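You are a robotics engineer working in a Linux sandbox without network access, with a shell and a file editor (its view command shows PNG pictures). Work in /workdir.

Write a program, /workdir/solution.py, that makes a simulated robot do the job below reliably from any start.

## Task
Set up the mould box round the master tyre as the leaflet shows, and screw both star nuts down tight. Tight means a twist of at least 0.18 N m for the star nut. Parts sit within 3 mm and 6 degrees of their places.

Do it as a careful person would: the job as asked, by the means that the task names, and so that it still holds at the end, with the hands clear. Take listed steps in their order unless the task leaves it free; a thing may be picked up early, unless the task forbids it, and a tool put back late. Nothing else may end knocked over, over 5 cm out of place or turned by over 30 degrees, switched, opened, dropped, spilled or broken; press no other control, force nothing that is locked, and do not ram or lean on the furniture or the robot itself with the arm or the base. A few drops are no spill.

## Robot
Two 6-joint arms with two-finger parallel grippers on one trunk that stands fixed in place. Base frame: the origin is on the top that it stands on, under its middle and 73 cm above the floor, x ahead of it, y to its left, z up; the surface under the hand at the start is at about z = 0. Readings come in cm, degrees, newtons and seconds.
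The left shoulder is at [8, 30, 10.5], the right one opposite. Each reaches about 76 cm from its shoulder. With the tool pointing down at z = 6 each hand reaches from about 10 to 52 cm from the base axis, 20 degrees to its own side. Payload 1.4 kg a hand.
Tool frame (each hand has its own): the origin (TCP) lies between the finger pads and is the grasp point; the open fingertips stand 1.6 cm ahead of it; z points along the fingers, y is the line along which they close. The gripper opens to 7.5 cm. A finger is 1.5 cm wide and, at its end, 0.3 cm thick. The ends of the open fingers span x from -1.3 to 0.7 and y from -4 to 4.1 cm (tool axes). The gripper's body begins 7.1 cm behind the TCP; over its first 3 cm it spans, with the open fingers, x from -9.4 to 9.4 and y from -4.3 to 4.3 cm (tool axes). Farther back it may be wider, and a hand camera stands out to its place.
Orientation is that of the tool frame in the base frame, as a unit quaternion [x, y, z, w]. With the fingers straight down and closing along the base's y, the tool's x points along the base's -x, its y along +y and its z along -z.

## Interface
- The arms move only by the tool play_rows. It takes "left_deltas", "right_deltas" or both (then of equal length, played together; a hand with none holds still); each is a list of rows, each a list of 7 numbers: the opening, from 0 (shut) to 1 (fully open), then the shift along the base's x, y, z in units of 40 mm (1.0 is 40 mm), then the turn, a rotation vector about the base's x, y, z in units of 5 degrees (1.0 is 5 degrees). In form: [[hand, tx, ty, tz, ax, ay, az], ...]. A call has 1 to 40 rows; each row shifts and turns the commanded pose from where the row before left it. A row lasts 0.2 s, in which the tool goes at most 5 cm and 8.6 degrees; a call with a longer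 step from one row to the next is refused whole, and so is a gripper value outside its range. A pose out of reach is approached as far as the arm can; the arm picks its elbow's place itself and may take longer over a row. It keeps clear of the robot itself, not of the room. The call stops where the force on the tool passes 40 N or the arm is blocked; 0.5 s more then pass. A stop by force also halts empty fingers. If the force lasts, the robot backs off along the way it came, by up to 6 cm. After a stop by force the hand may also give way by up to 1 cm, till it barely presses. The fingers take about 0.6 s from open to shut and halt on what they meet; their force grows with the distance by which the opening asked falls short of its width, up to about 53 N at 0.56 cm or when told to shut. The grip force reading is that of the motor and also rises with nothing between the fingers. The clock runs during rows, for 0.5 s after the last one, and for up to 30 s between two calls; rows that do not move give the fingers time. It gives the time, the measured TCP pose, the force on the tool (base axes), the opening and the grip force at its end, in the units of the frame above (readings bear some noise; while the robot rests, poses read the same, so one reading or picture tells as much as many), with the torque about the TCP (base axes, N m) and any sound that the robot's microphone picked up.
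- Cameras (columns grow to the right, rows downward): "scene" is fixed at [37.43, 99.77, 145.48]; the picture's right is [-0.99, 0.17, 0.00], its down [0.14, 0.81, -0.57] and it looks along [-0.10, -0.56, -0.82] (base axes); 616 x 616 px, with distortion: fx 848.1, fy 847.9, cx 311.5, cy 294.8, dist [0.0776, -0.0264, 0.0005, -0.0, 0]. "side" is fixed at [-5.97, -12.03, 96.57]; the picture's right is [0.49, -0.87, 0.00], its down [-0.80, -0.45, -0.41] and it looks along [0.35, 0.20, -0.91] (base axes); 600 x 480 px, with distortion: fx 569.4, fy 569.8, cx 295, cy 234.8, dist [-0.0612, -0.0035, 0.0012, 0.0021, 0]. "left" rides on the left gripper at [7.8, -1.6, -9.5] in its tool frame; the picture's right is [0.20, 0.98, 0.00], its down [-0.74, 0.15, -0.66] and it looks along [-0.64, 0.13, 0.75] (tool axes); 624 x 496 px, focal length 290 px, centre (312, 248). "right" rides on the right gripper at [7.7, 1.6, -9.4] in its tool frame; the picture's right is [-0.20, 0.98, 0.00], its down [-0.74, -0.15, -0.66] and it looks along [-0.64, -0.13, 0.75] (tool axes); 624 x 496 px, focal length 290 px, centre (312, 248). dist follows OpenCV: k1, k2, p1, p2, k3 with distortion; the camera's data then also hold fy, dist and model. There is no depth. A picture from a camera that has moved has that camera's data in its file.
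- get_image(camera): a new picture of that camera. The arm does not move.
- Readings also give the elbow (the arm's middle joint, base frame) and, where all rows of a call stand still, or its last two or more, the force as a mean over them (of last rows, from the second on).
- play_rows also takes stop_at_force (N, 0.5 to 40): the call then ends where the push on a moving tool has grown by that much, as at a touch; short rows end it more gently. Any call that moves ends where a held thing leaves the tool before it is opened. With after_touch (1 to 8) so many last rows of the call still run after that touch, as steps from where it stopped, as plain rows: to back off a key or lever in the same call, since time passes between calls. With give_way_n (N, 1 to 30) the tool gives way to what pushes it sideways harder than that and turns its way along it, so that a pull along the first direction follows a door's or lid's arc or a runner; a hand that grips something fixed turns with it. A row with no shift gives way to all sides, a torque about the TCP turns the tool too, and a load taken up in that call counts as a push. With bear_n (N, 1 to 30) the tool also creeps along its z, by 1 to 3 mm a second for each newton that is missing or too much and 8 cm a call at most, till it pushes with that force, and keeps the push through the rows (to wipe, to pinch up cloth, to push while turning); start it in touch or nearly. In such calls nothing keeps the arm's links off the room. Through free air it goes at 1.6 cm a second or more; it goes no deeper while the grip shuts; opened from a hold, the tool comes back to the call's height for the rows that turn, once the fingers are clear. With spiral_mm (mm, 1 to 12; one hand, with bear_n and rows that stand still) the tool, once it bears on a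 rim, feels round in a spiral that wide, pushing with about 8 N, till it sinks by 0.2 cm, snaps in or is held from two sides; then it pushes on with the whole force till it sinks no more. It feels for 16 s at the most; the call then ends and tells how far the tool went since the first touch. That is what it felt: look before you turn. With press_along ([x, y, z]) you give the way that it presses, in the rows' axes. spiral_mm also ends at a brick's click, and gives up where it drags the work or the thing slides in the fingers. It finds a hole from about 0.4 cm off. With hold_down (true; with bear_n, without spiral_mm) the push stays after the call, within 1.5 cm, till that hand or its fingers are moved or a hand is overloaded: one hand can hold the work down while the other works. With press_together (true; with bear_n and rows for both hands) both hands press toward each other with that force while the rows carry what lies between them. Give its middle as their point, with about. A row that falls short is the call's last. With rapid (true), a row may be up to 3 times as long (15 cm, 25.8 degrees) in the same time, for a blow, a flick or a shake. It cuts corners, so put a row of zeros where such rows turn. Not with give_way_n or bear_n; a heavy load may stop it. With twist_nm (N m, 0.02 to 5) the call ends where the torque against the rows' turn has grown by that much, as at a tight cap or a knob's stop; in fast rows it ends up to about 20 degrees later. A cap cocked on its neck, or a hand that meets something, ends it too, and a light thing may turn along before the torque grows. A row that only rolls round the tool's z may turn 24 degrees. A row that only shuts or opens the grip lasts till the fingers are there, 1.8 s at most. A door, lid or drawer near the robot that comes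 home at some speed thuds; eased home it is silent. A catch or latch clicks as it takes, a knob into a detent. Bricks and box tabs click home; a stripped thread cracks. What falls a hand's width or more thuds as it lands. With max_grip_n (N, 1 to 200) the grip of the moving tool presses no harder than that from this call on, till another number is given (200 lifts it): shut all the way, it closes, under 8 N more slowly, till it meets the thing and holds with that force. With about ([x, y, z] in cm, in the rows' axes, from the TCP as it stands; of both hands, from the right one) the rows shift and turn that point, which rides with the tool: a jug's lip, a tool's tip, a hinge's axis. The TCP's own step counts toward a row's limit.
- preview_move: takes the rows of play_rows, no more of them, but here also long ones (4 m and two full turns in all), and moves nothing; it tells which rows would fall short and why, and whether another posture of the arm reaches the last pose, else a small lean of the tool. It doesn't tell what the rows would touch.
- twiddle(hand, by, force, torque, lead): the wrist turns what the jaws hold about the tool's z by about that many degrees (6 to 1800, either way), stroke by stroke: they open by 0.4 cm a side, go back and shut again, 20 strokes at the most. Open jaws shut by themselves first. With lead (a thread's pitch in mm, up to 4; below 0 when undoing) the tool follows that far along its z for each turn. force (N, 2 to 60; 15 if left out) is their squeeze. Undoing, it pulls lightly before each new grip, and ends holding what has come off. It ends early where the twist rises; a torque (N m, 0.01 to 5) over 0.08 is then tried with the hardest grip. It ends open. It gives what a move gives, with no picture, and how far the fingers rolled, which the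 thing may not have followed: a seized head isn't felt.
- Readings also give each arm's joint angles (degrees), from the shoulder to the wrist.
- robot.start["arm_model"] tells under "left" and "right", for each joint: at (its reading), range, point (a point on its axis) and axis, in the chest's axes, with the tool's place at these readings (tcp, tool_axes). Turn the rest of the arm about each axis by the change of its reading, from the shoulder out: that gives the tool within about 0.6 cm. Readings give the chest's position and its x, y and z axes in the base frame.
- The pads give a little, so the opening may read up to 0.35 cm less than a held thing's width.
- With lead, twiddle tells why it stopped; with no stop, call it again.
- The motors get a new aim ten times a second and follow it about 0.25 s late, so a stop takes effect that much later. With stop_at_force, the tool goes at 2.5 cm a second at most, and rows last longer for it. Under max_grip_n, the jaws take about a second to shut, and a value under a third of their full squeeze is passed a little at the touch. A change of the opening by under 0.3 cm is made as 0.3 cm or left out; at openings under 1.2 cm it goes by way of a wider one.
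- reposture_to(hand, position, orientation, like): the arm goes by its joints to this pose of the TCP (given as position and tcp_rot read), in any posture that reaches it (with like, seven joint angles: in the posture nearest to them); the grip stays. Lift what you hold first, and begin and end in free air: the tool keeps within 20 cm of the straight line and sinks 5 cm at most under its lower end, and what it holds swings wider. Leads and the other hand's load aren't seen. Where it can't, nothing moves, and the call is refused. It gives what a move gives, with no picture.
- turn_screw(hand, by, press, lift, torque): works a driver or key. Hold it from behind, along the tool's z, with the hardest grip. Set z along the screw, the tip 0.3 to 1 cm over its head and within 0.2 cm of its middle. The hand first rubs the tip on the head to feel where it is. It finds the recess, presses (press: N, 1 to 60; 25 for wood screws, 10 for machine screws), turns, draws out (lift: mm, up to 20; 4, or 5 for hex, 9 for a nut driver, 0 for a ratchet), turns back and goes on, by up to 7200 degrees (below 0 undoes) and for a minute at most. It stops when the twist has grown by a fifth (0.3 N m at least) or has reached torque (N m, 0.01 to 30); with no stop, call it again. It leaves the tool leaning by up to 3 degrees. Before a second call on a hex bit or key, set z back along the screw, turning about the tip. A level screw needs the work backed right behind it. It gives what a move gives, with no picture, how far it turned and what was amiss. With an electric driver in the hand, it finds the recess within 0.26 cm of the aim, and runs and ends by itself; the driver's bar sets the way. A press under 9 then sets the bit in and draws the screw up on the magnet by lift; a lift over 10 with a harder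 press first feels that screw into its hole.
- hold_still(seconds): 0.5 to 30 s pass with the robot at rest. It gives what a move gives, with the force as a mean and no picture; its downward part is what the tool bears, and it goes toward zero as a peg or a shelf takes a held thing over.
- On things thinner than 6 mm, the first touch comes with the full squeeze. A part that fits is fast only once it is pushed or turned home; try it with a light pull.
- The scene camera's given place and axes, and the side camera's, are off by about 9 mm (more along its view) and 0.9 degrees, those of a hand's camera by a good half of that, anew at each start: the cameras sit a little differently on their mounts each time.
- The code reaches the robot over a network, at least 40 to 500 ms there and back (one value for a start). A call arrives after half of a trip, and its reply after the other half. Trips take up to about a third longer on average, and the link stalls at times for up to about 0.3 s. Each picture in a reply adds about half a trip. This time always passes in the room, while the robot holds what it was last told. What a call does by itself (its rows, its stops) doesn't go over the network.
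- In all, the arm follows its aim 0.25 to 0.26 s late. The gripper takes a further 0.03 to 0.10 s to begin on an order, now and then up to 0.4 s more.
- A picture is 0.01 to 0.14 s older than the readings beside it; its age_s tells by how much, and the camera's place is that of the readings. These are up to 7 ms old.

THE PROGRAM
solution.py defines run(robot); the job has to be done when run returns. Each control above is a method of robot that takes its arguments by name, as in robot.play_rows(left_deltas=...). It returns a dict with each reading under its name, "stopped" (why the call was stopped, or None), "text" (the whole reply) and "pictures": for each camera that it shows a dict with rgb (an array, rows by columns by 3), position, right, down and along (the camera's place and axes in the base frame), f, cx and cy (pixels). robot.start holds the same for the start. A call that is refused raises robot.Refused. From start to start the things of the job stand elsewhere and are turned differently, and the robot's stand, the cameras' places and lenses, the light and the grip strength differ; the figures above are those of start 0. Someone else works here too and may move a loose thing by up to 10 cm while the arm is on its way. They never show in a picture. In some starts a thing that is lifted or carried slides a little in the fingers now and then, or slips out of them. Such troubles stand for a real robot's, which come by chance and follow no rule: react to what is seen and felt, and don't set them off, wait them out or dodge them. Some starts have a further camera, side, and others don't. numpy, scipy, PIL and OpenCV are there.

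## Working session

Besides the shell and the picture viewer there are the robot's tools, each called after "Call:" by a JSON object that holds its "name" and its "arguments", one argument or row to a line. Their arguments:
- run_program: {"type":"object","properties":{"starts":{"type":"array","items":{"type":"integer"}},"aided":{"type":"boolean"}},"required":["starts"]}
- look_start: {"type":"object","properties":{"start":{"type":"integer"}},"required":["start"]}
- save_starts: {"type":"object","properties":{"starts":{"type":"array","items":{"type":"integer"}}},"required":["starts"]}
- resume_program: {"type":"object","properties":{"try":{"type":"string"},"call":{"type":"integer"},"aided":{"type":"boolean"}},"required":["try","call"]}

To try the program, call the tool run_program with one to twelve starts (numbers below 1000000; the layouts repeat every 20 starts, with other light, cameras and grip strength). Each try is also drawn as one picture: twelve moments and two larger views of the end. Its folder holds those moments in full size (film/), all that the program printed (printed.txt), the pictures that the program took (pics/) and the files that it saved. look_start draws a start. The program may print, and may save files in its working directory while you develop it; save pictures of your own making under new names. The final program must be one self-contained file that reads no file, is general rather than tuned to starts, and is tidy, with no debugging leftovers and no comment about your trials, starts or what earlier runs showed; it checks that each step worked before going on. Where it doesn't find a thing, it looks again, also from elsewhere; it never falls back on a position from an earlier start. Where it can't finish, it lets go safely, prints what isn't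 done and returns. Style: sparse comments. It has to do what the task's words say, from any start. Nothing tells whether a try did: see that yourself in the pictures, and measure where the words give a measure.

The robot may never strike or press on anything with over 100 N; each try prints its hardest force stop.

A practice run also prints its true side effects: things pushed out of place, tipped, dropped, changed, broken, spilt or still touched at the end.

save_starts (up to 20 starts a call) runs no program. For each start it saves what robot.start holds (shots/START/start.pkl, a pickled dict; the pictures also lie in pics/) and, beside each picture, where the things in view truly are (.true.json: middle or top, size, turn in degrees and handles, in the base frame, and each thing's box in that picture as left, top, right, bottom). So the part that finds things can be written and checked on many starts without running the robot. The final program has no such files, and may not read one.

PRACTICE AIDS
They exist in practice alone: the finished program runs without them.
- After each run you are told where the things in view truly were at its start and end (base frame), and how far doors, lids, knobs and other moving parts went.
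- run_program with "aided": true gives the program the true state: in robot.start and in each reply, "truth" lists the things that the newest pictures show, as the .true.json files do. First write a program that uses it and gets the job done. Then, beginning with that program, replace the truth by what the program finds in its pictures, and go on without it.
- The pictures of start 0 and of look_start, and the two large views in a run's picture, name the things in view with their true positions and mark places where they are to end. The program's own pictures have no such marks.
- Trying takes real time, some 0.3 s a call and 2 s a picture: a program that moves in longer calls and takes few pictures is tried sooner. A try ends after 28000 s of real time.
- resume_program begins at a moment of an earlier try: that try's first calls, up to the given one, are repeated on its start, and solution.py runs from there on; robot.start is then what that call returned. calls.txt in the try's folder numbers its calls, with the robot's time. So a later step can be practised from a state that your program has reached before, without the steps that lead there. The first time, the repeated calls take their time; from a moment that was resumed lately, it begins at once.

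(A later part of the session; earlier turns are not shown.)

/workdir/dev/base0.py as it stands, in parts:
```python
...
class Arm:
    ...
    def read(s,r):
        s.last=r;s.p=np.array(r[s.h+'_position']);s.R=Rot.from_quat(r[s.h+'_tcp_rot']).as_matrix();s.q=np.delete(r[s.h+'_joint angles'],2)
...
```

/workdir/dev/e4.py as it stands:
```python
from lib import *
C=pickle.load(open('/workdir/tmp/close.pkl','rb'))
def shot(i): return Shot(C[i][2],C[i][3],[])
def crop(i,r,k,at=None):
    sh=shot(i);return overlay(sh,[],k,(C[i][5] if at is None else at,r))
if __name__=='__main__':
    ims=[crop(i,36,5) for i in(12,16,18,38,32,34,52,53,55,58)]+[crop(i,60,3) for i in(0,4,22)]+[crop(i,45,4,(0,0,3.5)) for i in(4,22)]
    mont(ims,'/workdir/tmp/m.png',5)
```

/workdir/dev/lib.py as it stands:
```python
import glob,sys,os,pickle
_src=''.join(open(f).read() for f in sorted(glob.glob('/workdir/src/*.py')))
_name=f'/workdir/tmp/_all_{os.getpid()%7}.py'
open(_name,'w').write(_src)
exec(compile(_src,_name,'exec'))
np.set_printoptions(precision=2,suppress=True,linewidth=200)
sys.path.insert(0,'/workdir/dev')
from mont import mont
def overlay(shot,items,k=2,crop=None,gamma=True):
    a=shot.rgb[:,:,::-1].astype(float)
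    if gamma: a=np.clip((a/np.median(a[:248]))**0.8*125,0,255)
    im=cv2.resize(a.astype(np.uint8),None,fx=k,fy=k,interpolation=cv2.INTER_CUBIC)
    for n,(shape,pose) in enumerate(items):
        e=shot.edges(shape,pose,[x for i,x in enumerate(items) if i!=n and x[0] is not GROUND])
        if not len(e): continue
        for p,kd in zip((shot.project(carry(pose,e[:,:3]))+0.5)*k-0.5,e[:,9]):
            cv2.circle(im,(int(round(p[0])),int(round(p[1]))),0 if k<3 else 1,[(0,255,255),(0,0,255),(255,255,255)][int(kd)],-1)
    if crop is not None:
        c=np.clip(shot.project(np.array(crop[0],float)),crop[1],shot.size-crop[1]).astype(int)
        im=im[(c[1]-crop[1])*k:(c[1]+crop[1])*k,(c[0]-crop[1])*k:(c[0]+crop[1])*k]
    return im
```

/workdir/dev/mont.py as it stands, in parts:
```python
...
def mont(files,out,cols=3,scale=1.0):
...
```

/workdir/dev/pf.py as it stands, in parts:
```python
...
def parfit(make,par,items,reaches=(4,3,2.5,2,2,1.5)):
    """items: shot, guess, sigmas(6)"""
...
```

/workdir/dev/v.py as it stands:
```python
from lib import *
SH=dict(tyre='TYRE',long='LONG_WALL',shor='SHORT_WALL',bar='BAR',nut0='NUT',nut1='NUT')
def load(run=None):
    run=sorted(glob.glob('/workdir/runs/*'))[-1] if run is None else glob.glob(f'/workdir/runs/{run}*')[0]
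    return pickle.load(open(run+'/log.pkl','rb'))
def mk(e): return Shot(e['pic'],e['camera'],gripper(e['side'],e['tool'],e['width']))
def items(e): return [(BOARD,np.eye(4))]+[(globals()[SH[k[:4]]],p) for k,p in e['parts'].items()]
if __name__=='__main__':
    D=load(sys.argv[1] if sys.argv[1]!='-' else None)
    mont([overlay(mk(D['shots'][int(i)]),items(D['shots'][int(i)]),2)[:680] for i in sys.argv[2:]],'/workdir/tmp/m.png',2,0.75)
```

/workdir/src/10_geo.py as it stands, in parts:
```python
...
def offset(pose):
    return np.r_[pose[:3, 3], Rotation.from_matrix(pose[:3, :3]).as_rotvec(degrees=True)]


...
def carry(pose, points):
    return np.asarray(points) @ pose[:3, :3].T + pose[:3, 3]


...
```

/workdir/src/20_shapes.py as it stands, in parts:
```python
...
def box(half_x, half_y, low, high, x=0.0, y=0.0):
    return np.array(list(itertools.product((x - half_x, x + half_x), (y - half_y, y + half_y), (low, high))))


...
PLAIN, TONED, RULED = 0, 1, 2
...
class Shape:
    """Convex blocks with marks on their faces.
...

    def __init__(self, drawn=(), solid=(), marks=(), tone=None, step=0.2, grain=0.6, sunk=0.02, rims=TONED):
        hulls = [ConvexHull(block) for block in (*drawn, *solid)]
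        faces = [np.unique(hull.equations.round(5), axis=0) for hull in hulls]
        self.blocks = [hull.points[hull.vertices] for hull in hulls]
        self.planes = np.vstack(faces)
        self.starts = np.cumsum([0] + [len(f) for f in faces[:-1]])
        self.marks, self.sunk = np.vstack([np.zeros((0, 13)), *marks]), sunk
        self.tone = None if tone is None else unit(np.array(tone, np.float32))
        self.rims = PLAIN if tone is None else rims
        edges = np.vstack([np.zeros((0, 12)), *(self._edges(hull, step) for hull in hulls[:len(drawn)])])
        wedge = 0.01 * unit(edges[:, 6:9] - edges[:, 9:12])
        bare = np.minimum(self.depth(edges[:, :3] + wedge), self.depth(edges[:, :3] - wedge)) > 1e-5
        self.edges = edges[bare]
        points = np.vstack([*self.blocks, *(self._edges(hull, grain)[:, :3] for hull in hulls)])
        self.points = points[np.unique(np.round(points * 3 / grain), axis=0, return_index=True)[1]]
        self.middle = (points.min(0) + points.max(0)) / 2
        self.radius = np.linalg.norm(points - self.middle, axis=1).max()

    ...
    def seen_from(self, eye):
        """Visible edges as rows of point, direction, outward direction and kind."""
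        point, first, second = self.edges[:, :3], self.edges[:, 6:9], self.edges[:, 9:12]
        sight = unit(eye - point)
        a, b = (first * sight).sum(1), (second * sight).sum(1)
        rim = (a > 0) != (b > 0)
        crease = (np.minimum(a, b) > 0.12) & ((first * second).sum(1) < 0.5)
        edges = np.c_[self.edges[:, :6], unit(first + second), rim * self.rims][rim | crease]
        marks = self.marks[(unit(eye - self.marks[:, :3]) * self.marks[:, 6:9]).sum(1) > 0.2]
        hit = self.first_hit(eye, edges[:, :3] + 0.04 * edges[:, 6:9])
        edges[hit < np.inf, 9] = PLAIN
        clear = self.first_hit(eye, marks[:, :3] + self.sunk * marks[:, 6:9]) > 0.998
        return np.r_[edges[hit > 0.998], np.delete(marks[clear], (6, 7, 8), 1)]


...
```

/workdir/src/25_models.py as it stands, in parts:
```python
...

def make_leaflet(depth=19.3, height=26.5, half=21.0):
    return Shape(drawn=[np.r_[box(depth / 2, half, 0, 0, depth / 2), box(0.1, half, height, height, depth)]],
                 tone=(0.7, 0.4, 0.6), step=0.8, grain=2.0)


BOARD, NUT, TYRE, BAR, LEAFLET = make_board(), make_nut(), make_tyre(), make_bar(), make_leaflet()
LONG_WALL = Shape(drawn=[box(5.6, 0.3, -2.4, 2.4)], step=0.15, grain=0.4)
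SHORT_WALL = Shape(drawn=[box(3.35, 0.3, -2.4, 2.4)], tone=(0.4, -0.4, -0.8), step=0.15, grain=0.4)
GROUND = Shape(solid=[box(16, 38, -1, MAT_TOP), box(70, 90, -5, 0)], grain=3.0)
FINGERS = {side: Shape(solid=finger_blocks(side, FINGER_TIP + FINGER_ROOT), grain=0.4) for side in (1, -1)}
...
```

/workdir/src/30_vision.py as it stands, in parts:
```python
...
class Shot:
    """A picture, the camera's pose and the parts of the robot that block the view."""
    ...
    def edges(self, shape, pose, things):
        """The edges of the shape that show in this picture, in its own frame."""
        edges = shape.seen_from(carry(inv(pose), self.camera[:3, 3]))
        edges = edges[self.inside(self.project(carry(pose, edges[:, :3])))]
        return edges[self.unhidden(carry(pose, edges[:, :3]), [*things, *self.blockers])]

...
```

View /workdir/tmp/m.png

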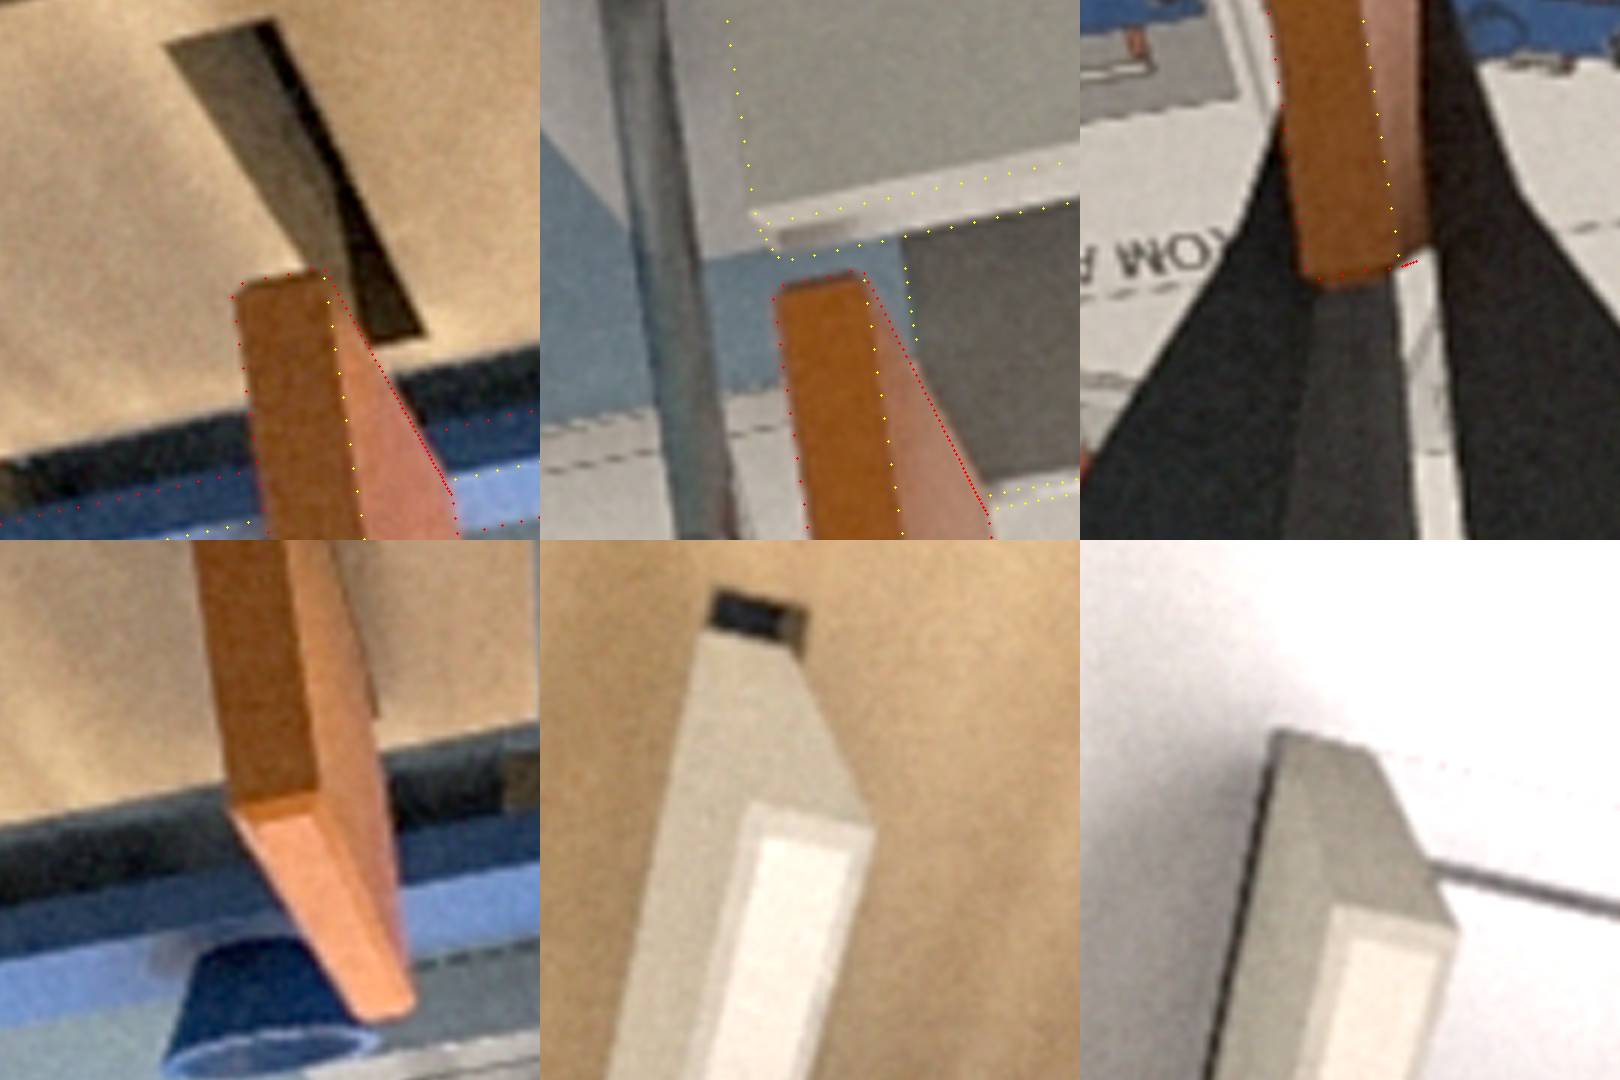

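```bash
cd /workdir; python - <<'E'
s=open('src/25_models.py').read()
s=s.replace("def make_leaflet(",'''def make_wall(half, tone=None, thick=0.3, height=2.4, inset=0.1, drop=0.1):
    block = np.r_[box(half, thick, drop - height, height - drop), box(half - inset, thick - inset, -height, height)]
    return Shape(drawn=[block], tone=tone, step=0.15, grain=0.4, sharp=0.8)


def make_leaflet(''')
a=s.index("LONG_WALL = ");b=s.index("GROUND = ")
s=s[:a]+"LONG_WALL, SHORT_WALL = make_wall(5.6), make_wall(3.35, (0.4, -0.4, -0.8))\n"+s[b:]
open('src/25_models.py','w').write(s)
s=open('src/20_shapes.py').read()
s=s.replace("rims=TONED):","rims=TONED, sharp=0.5):").replace("self.rims = PLAIN if tone is None else rims","self.rims, self.sharp = PLAIN if tone is None else rims, sharp").replace("((first * second).sum(1) < 0.5)","((first * second).sum(1) < self.sharp)")
open('src/20_shapes.py','w').write(s)
E
head -3 runs/013_start0/calls.txt; tail -2 runs/013_start0/calls.txt
cd dev; cat > pf3.py <<'E'
from pf import *
import v
D=v.load('013');E=v.load('011');S=D['shots'];T=E['shots']
def it(L): return [(v.mk(e),e['parts'][k],sg) for e,k,sg in L]
a=(.05,.05,.03,.5,.3,.3);b=(.2,.05,.2,.5,3,.5)
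def dist_(): pass
import pf
I=it([(S[i],k,a) for i in(0,1,2) for k in('short0','short1')]+[(S[8],'short1',a)]+[(S[i],'short0',b) for i in(3,4,5)]+[(S[i],'short1',b) for i in(9,10,11)])
I=[x for x in I if len(x[0].edges(SHORT_WALL,x[1],[]))>30]
E0=Shot.edges
Shot.edges=lambda s,sh,p,th:E0(s,sh,p,[(BOARD,np.eye(4))])
sh,P=parfit(lambda **k:make_wall(tone=(.4,-.4,-.8),**k),dict(half=3.35,thick=.3,height=2.4,inset=.1,drop=.1),I,(3,2,2,1.5,1.5))
for x,p in zip(I[-6:],P[-6:]): print(offset(p))
for i in(3,4,5,9,10,11): print([(np.array(t['centre'])-D['c'],t['tilt']) for t in S[i]['truth'] if 'short' in t['name'] and t['centre'][2]>5])
ims=[overlay(I[k][0],[(sh,P[k])],4,(P[k][:3,3],68)) for k in(-1,-6,-7)]
I=it([(T[i],'long0',b) for i in(8,9,10,11)]+[(T[i],'long1',b) for i in(8,9,13,14,15,16)]+[(S[i],k,a) for i in(0,1,7) for k in('long0',)])
sh,P=parfit(make_wall,dict(half=5.6,thick=.3,height=2.4,inset=.1,drop=.1),I,(3,2,2,1.5,1.5))
ims+=[overlay(I[k][0],[(sh,P[k])],4,(carry(P[k],(3,0,1)),68)) for k in(0,1,-2)]
mont(ims,'/workdir/tmp/m.png',3)
E
python pf3.py
```

```text
1 3.2 s play_rows
2 6.2 s play_rows
3 6.6 s get_image
178 283.9 s get_image
179 287.1 s play_rows
{'half': 3.347, 'thick': 0.297, 'height': 2.403, 'inset': 0.096, 'drop': 0.108} [0.02 0.   0.01 0.01 0.01] med 0.14820487797114903 [-0.03  0.   -0.    0.    0.17  0.  ] [0.05 0.01 0.03 0.09 0.57 0.05]
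[  2.55 -30.5    6.6    1.83  -0.11  89.54]
[ 0.35  5.24  9.54 -1.66  0.59 -0.16]
[ 0.05  5.27  9.33 -0.48 -0.63 -0.07]
[  9.05 -30.46   6.44   1.38  -1.38  90.16]
[ 0.02 -5.25 10.33 -0.31  2.77 -0.  ]
[-0.2  -5.37  9.29 -0.16 -0.33 -0.42]
[(array([  2.5, -30.5,   6.6]), 1)]
[(array([0.3, 5.2, 9.4]), 2)]
[(array([-0.1,  5.3,  9.2]), 1)]
[(array([  9. , -30.5,   6.4]), 0)]
[(array([-0.1, -5.2, 10.3]), 3)]
[(array([-0.3, -5.3,  9.2]), 2)]
{'half': 5.601, 'thick': 0.304, 'height': 2.413, 'inset': 0.097, 'drop': 0.105} [0.01 0.   0.02 0.   0.01] med 0.13126612366380097 [-0.01  0.    0.01  0.02 -0.1   0.02] [0.01 0.01 0.02 0.18 0.13 0.04]
```

View /workdir/tmp/m.png

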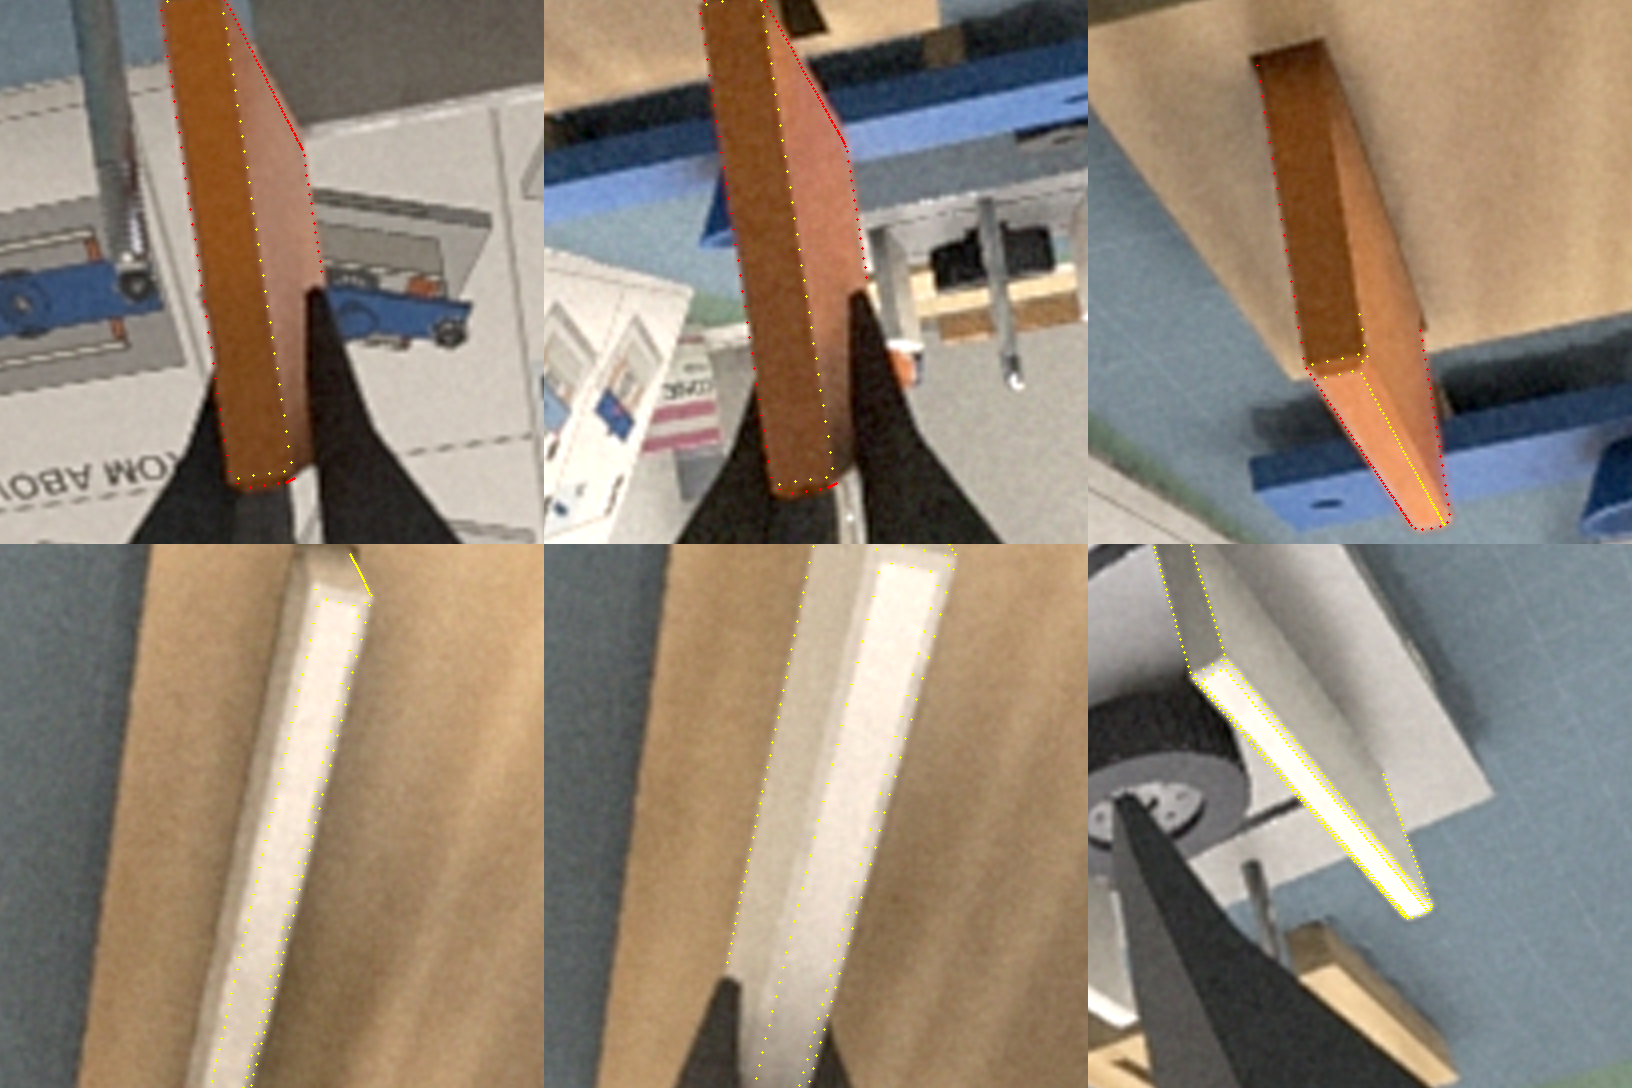

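```bash
cd /workdir; ls -la . src dev runs tmp | head -120; wc -l src/* dev/*.py
```

```text
.:
total 44
drwxr-xr-x  9 agent agent 4096 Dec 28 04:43 .
drwxr-xr-x 22 root  root  4096 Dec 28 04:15 ..
drwxr-xr-x  3 agent agent 4096 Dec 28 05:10 dev
drwxr-xr-x  2 agent agent 4096 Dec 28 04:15 pics
drwxr-xr-x 16 agent agent 4096 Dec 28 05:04 runs
drwxr-xr-x 42 agent agent 4096 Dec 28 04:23 shots
-rw-r--r--  1 agent agent 1167 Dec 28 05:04 solution.py
drwxr-xr-x  2 agent agent 4096 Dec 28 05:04 src
drwxr-xr-x  3 agent agent 4096 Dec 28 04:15 start0
-rw-r--r--  1 agent agent  484 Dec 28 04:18 summ.py
drwxr-xr-x  2 agent agent 4096 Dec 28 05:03 tmp

dev:
total 124
drwxr-xr-x 3 agent agent 4096 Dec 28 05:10 .
drwxr-xr-x 9 agent agent 4096 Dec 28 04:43 ..
drwxr-xr-x 2 agent agent 4096 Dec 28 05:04 __pycache__
-rw-r--r-- 1 agent agent 1452 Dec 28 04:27 a1.py
-rw-r--r-- 1 agent agent 1499 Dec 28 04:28 a2.py
-rw-r--r-- 1 agent agent 4207 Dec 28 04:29 a3.py
-rw-r--r-- 1 agent agent 1202 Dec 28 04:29 a4.py
-rw-r--r-- 1 agent agent 2164 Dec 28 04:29 a5.py
-rw-r--r-- 1 agent agent 2444 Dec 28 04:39 a6.py
-rw-r--r-- 1 agent agent 1395 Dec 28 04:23 base0.py
-rw-r--r-- 1 agent agent 1372 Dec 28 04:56 d1.py
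-rw-r--r-- 1 agent agent 1048 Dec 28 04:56 d2.py
-rw-r--r-- 1 agent agent 1416 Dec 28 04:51 e1.py
-rw-r--r-- 1 agent agent  622 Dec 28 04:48 e2.py
-rw-r--r-- 1 agent agent 1163 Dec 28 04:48 e3.py
-rw-r--r-- 1 agent agent  409 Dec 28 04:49 e4.py
-rw-r--r-- 1 agent agent 2513 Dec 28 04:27 ed.py
-rw-r--r-- 1 agent agent 1873 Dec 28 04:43 f1.py
-rw-r--r-- 1 agent agent 3901 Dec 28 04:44 f2.py
-rw-r--r-- 1 agent agent 7592 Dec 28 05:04 h.py
-rw-r--r-- 1 agent agent 2770 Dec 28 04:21 kin.py
-rw-r--r-- 1 agent agent 1469 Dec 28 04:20 kin0.py
-rw-r--r-- 1 agent agent 1159 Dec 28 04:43 lib.py
-rw-r--r-- 1 agent agent  788 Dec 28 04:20 mont.py
-rw-r--r-- 1 agent agent 1316 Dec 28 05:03 p1.py
-rw-r--r-- 1 agent agent 3392 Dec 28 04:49 pf.py
-rw-r--r-- 1 agent agent 2183 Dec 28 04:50 pf2.py
-rw-r--r-- 1 agent agent 1246 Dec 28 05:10 pf3.py
-rw-r--r-- 1 agent agent  673 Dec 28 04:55 v.py

runs:
total 64
drwxr-xr-x 16 agent agent 4096 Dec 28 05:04 .
drwxr-xr-x  9 agent agent 4096 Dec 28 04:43 ..
drwxr-xr-x  3 agent agent 4096 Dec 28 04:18 002_start6
drwxr-xr-x  4 agent agent 4096 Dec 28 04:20 003_start0
drwxr-xr-x  4 agent agent 4096 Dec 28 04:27 005_start25
drwxr-xr-x  4 agent agent 4096 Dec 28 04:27 005_start3
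drwxr-xr-x  4 agent agent 4096 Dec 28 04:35 006_start25
drwxr-xr-x  4 agent agent 4096 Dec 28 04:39 007_start25
drwxr-xr-x  4 agent agent 4096 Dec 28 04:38 007_start26
drwxr-xr-x  4 agent agent 4096 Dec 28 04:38 007_start37
drwxr-xr-x  4 agent agent 4096 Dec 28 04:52 008_start0
drwxr-xr-x  4 agent agent 4096 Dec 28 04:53 009_start0
drwxr-xr-x  4 agent agent 4096 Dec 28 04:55 010_start0
drwxr-xr-x  4 agent agent 4096 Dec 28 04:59 011_start0
drwxr-xr-x  4 agent agent 4096 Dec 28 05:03 012_start0
drwxr-xr-x  4 agent agent 4096 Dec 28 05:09 013_start0

src:
total 56
drwxr-xr-x 2 agent agent  4096 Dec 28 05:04 .
drwxr-xr-x 9 agent agent  4096 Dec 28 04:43 ..
-rw-r--r-- 1 agent agent  3926 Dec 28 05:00 10_geo.py
-rw-r--r-- 1 agent agent  5761 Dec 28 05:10 20_shapes.py
-rw-r--r-- 1 agent agent  5175 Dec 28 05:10 25_models.py
-rw-r--r-- 1 agent agent 10255 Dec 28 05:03 30_vision.py
-rw-r--r-- 1 agent agent  9180 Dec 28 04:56 40_arm.py
-rw-r--r-- 1 agent agent  2250 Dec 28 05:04 45_grasps.py

tmp:
total 305828
drwxr-xr-x 2 agent agent      4096 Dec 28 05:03 .
drwxr-xr-x 9 agent agent      4096 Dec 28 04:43 ..
-rw-r--r-- 1 agent agent 104306116 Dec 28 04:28 005_start25.pkl
-rw-r--r-- 1 agent agent     87131 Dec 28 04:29 005_start25_T.pkl
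-rw-r--r-- 1 agent agent 104306240 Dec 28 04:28 005_start3.pkl
-rw-r--r-- 1 agent agent     87131 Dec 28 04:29 005_start3_T.pkl
-rw-r--r-- 1 agent agent      4451 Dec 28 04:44 F.pkl
-rw-r--r-- 1 agent agent      4857 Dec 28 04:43 S.pkl
-rw-r--r-- 1 agent agent  36322227 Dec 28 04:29 V.pkl
-rw-r--r-- 1 agent agent     34019 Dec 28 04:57 _all_0.py
-rw-r--r-- 1 agent agent     36332 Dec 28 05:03 _all_1.py
-rw-r--r-- 1 agent agent     36338 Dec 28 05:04 _all_2.py
-rw-r--r-- 1 agent agent     34019 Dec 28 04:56 _all_3.py
-rw-r--r-- 1 agent agent     36547 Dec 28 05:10 _all_4.py
-rw-r--r-- 1 agent agent     34019 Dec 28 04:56 _all_5.py
-rw-r--r-- 1 agent agent     36338 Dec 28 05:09 _all_6.py
-rw-r--r-- 1 agent agent    843412 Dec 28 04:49 a.png
-rw-r--r-- 1 agent agent   4382511 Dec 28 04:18 all_scene.png
-rw-r--r-- 1 agent agent      9871 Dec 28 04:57 cal25.pkl
-rw-r--r-- 1 agent agent      9871 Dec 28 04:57 cal3.pkl
-rw-r--r-- 1 agent agent     11296 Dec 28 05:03 ck_long.pkl
-rw-r--r-- 1 agent agent  58516304 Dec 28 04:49 close.pkl
-rw-r--r-- 1 agent agent   2006184 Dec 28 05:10 m.png
-rw-r--r-- 1 agent agent   1971341 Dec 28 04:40 m2.png
  121 src/10_geo.py
  113 src/20_shapes.py
   98 src/25_models.py
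  180 src/30_vision.py
  193 src/40_arm.py
   44 src/45_grasps.py
   28 dev/a1.py
   26 dev/a2.py
   71 dev/a3.py
   21 dev/a4.py
   37 dev/a5.py
   38 dev/a6.py
   27 dev/base0.py
   23 dev/d1.py
   18 dev/d2.py
   24 dev/e1.py
   10 dev/e2.py
   19 dev/e3.py
    8 dev/e4.py
   52 dev/ed.py
   33 dev/f1.py
   61 dev/f2.py
  120 dev/h.py
   53 dev/kin.py
   31 dev/kin0.py
   21 dev/lib.py
   16 dev/mont.py
   25 dev/p1.py
   43 dev/pf.py
   26 dev/pf2.py
   19 dev/pf3.py
   10 dev/v.py
 1609 total
```

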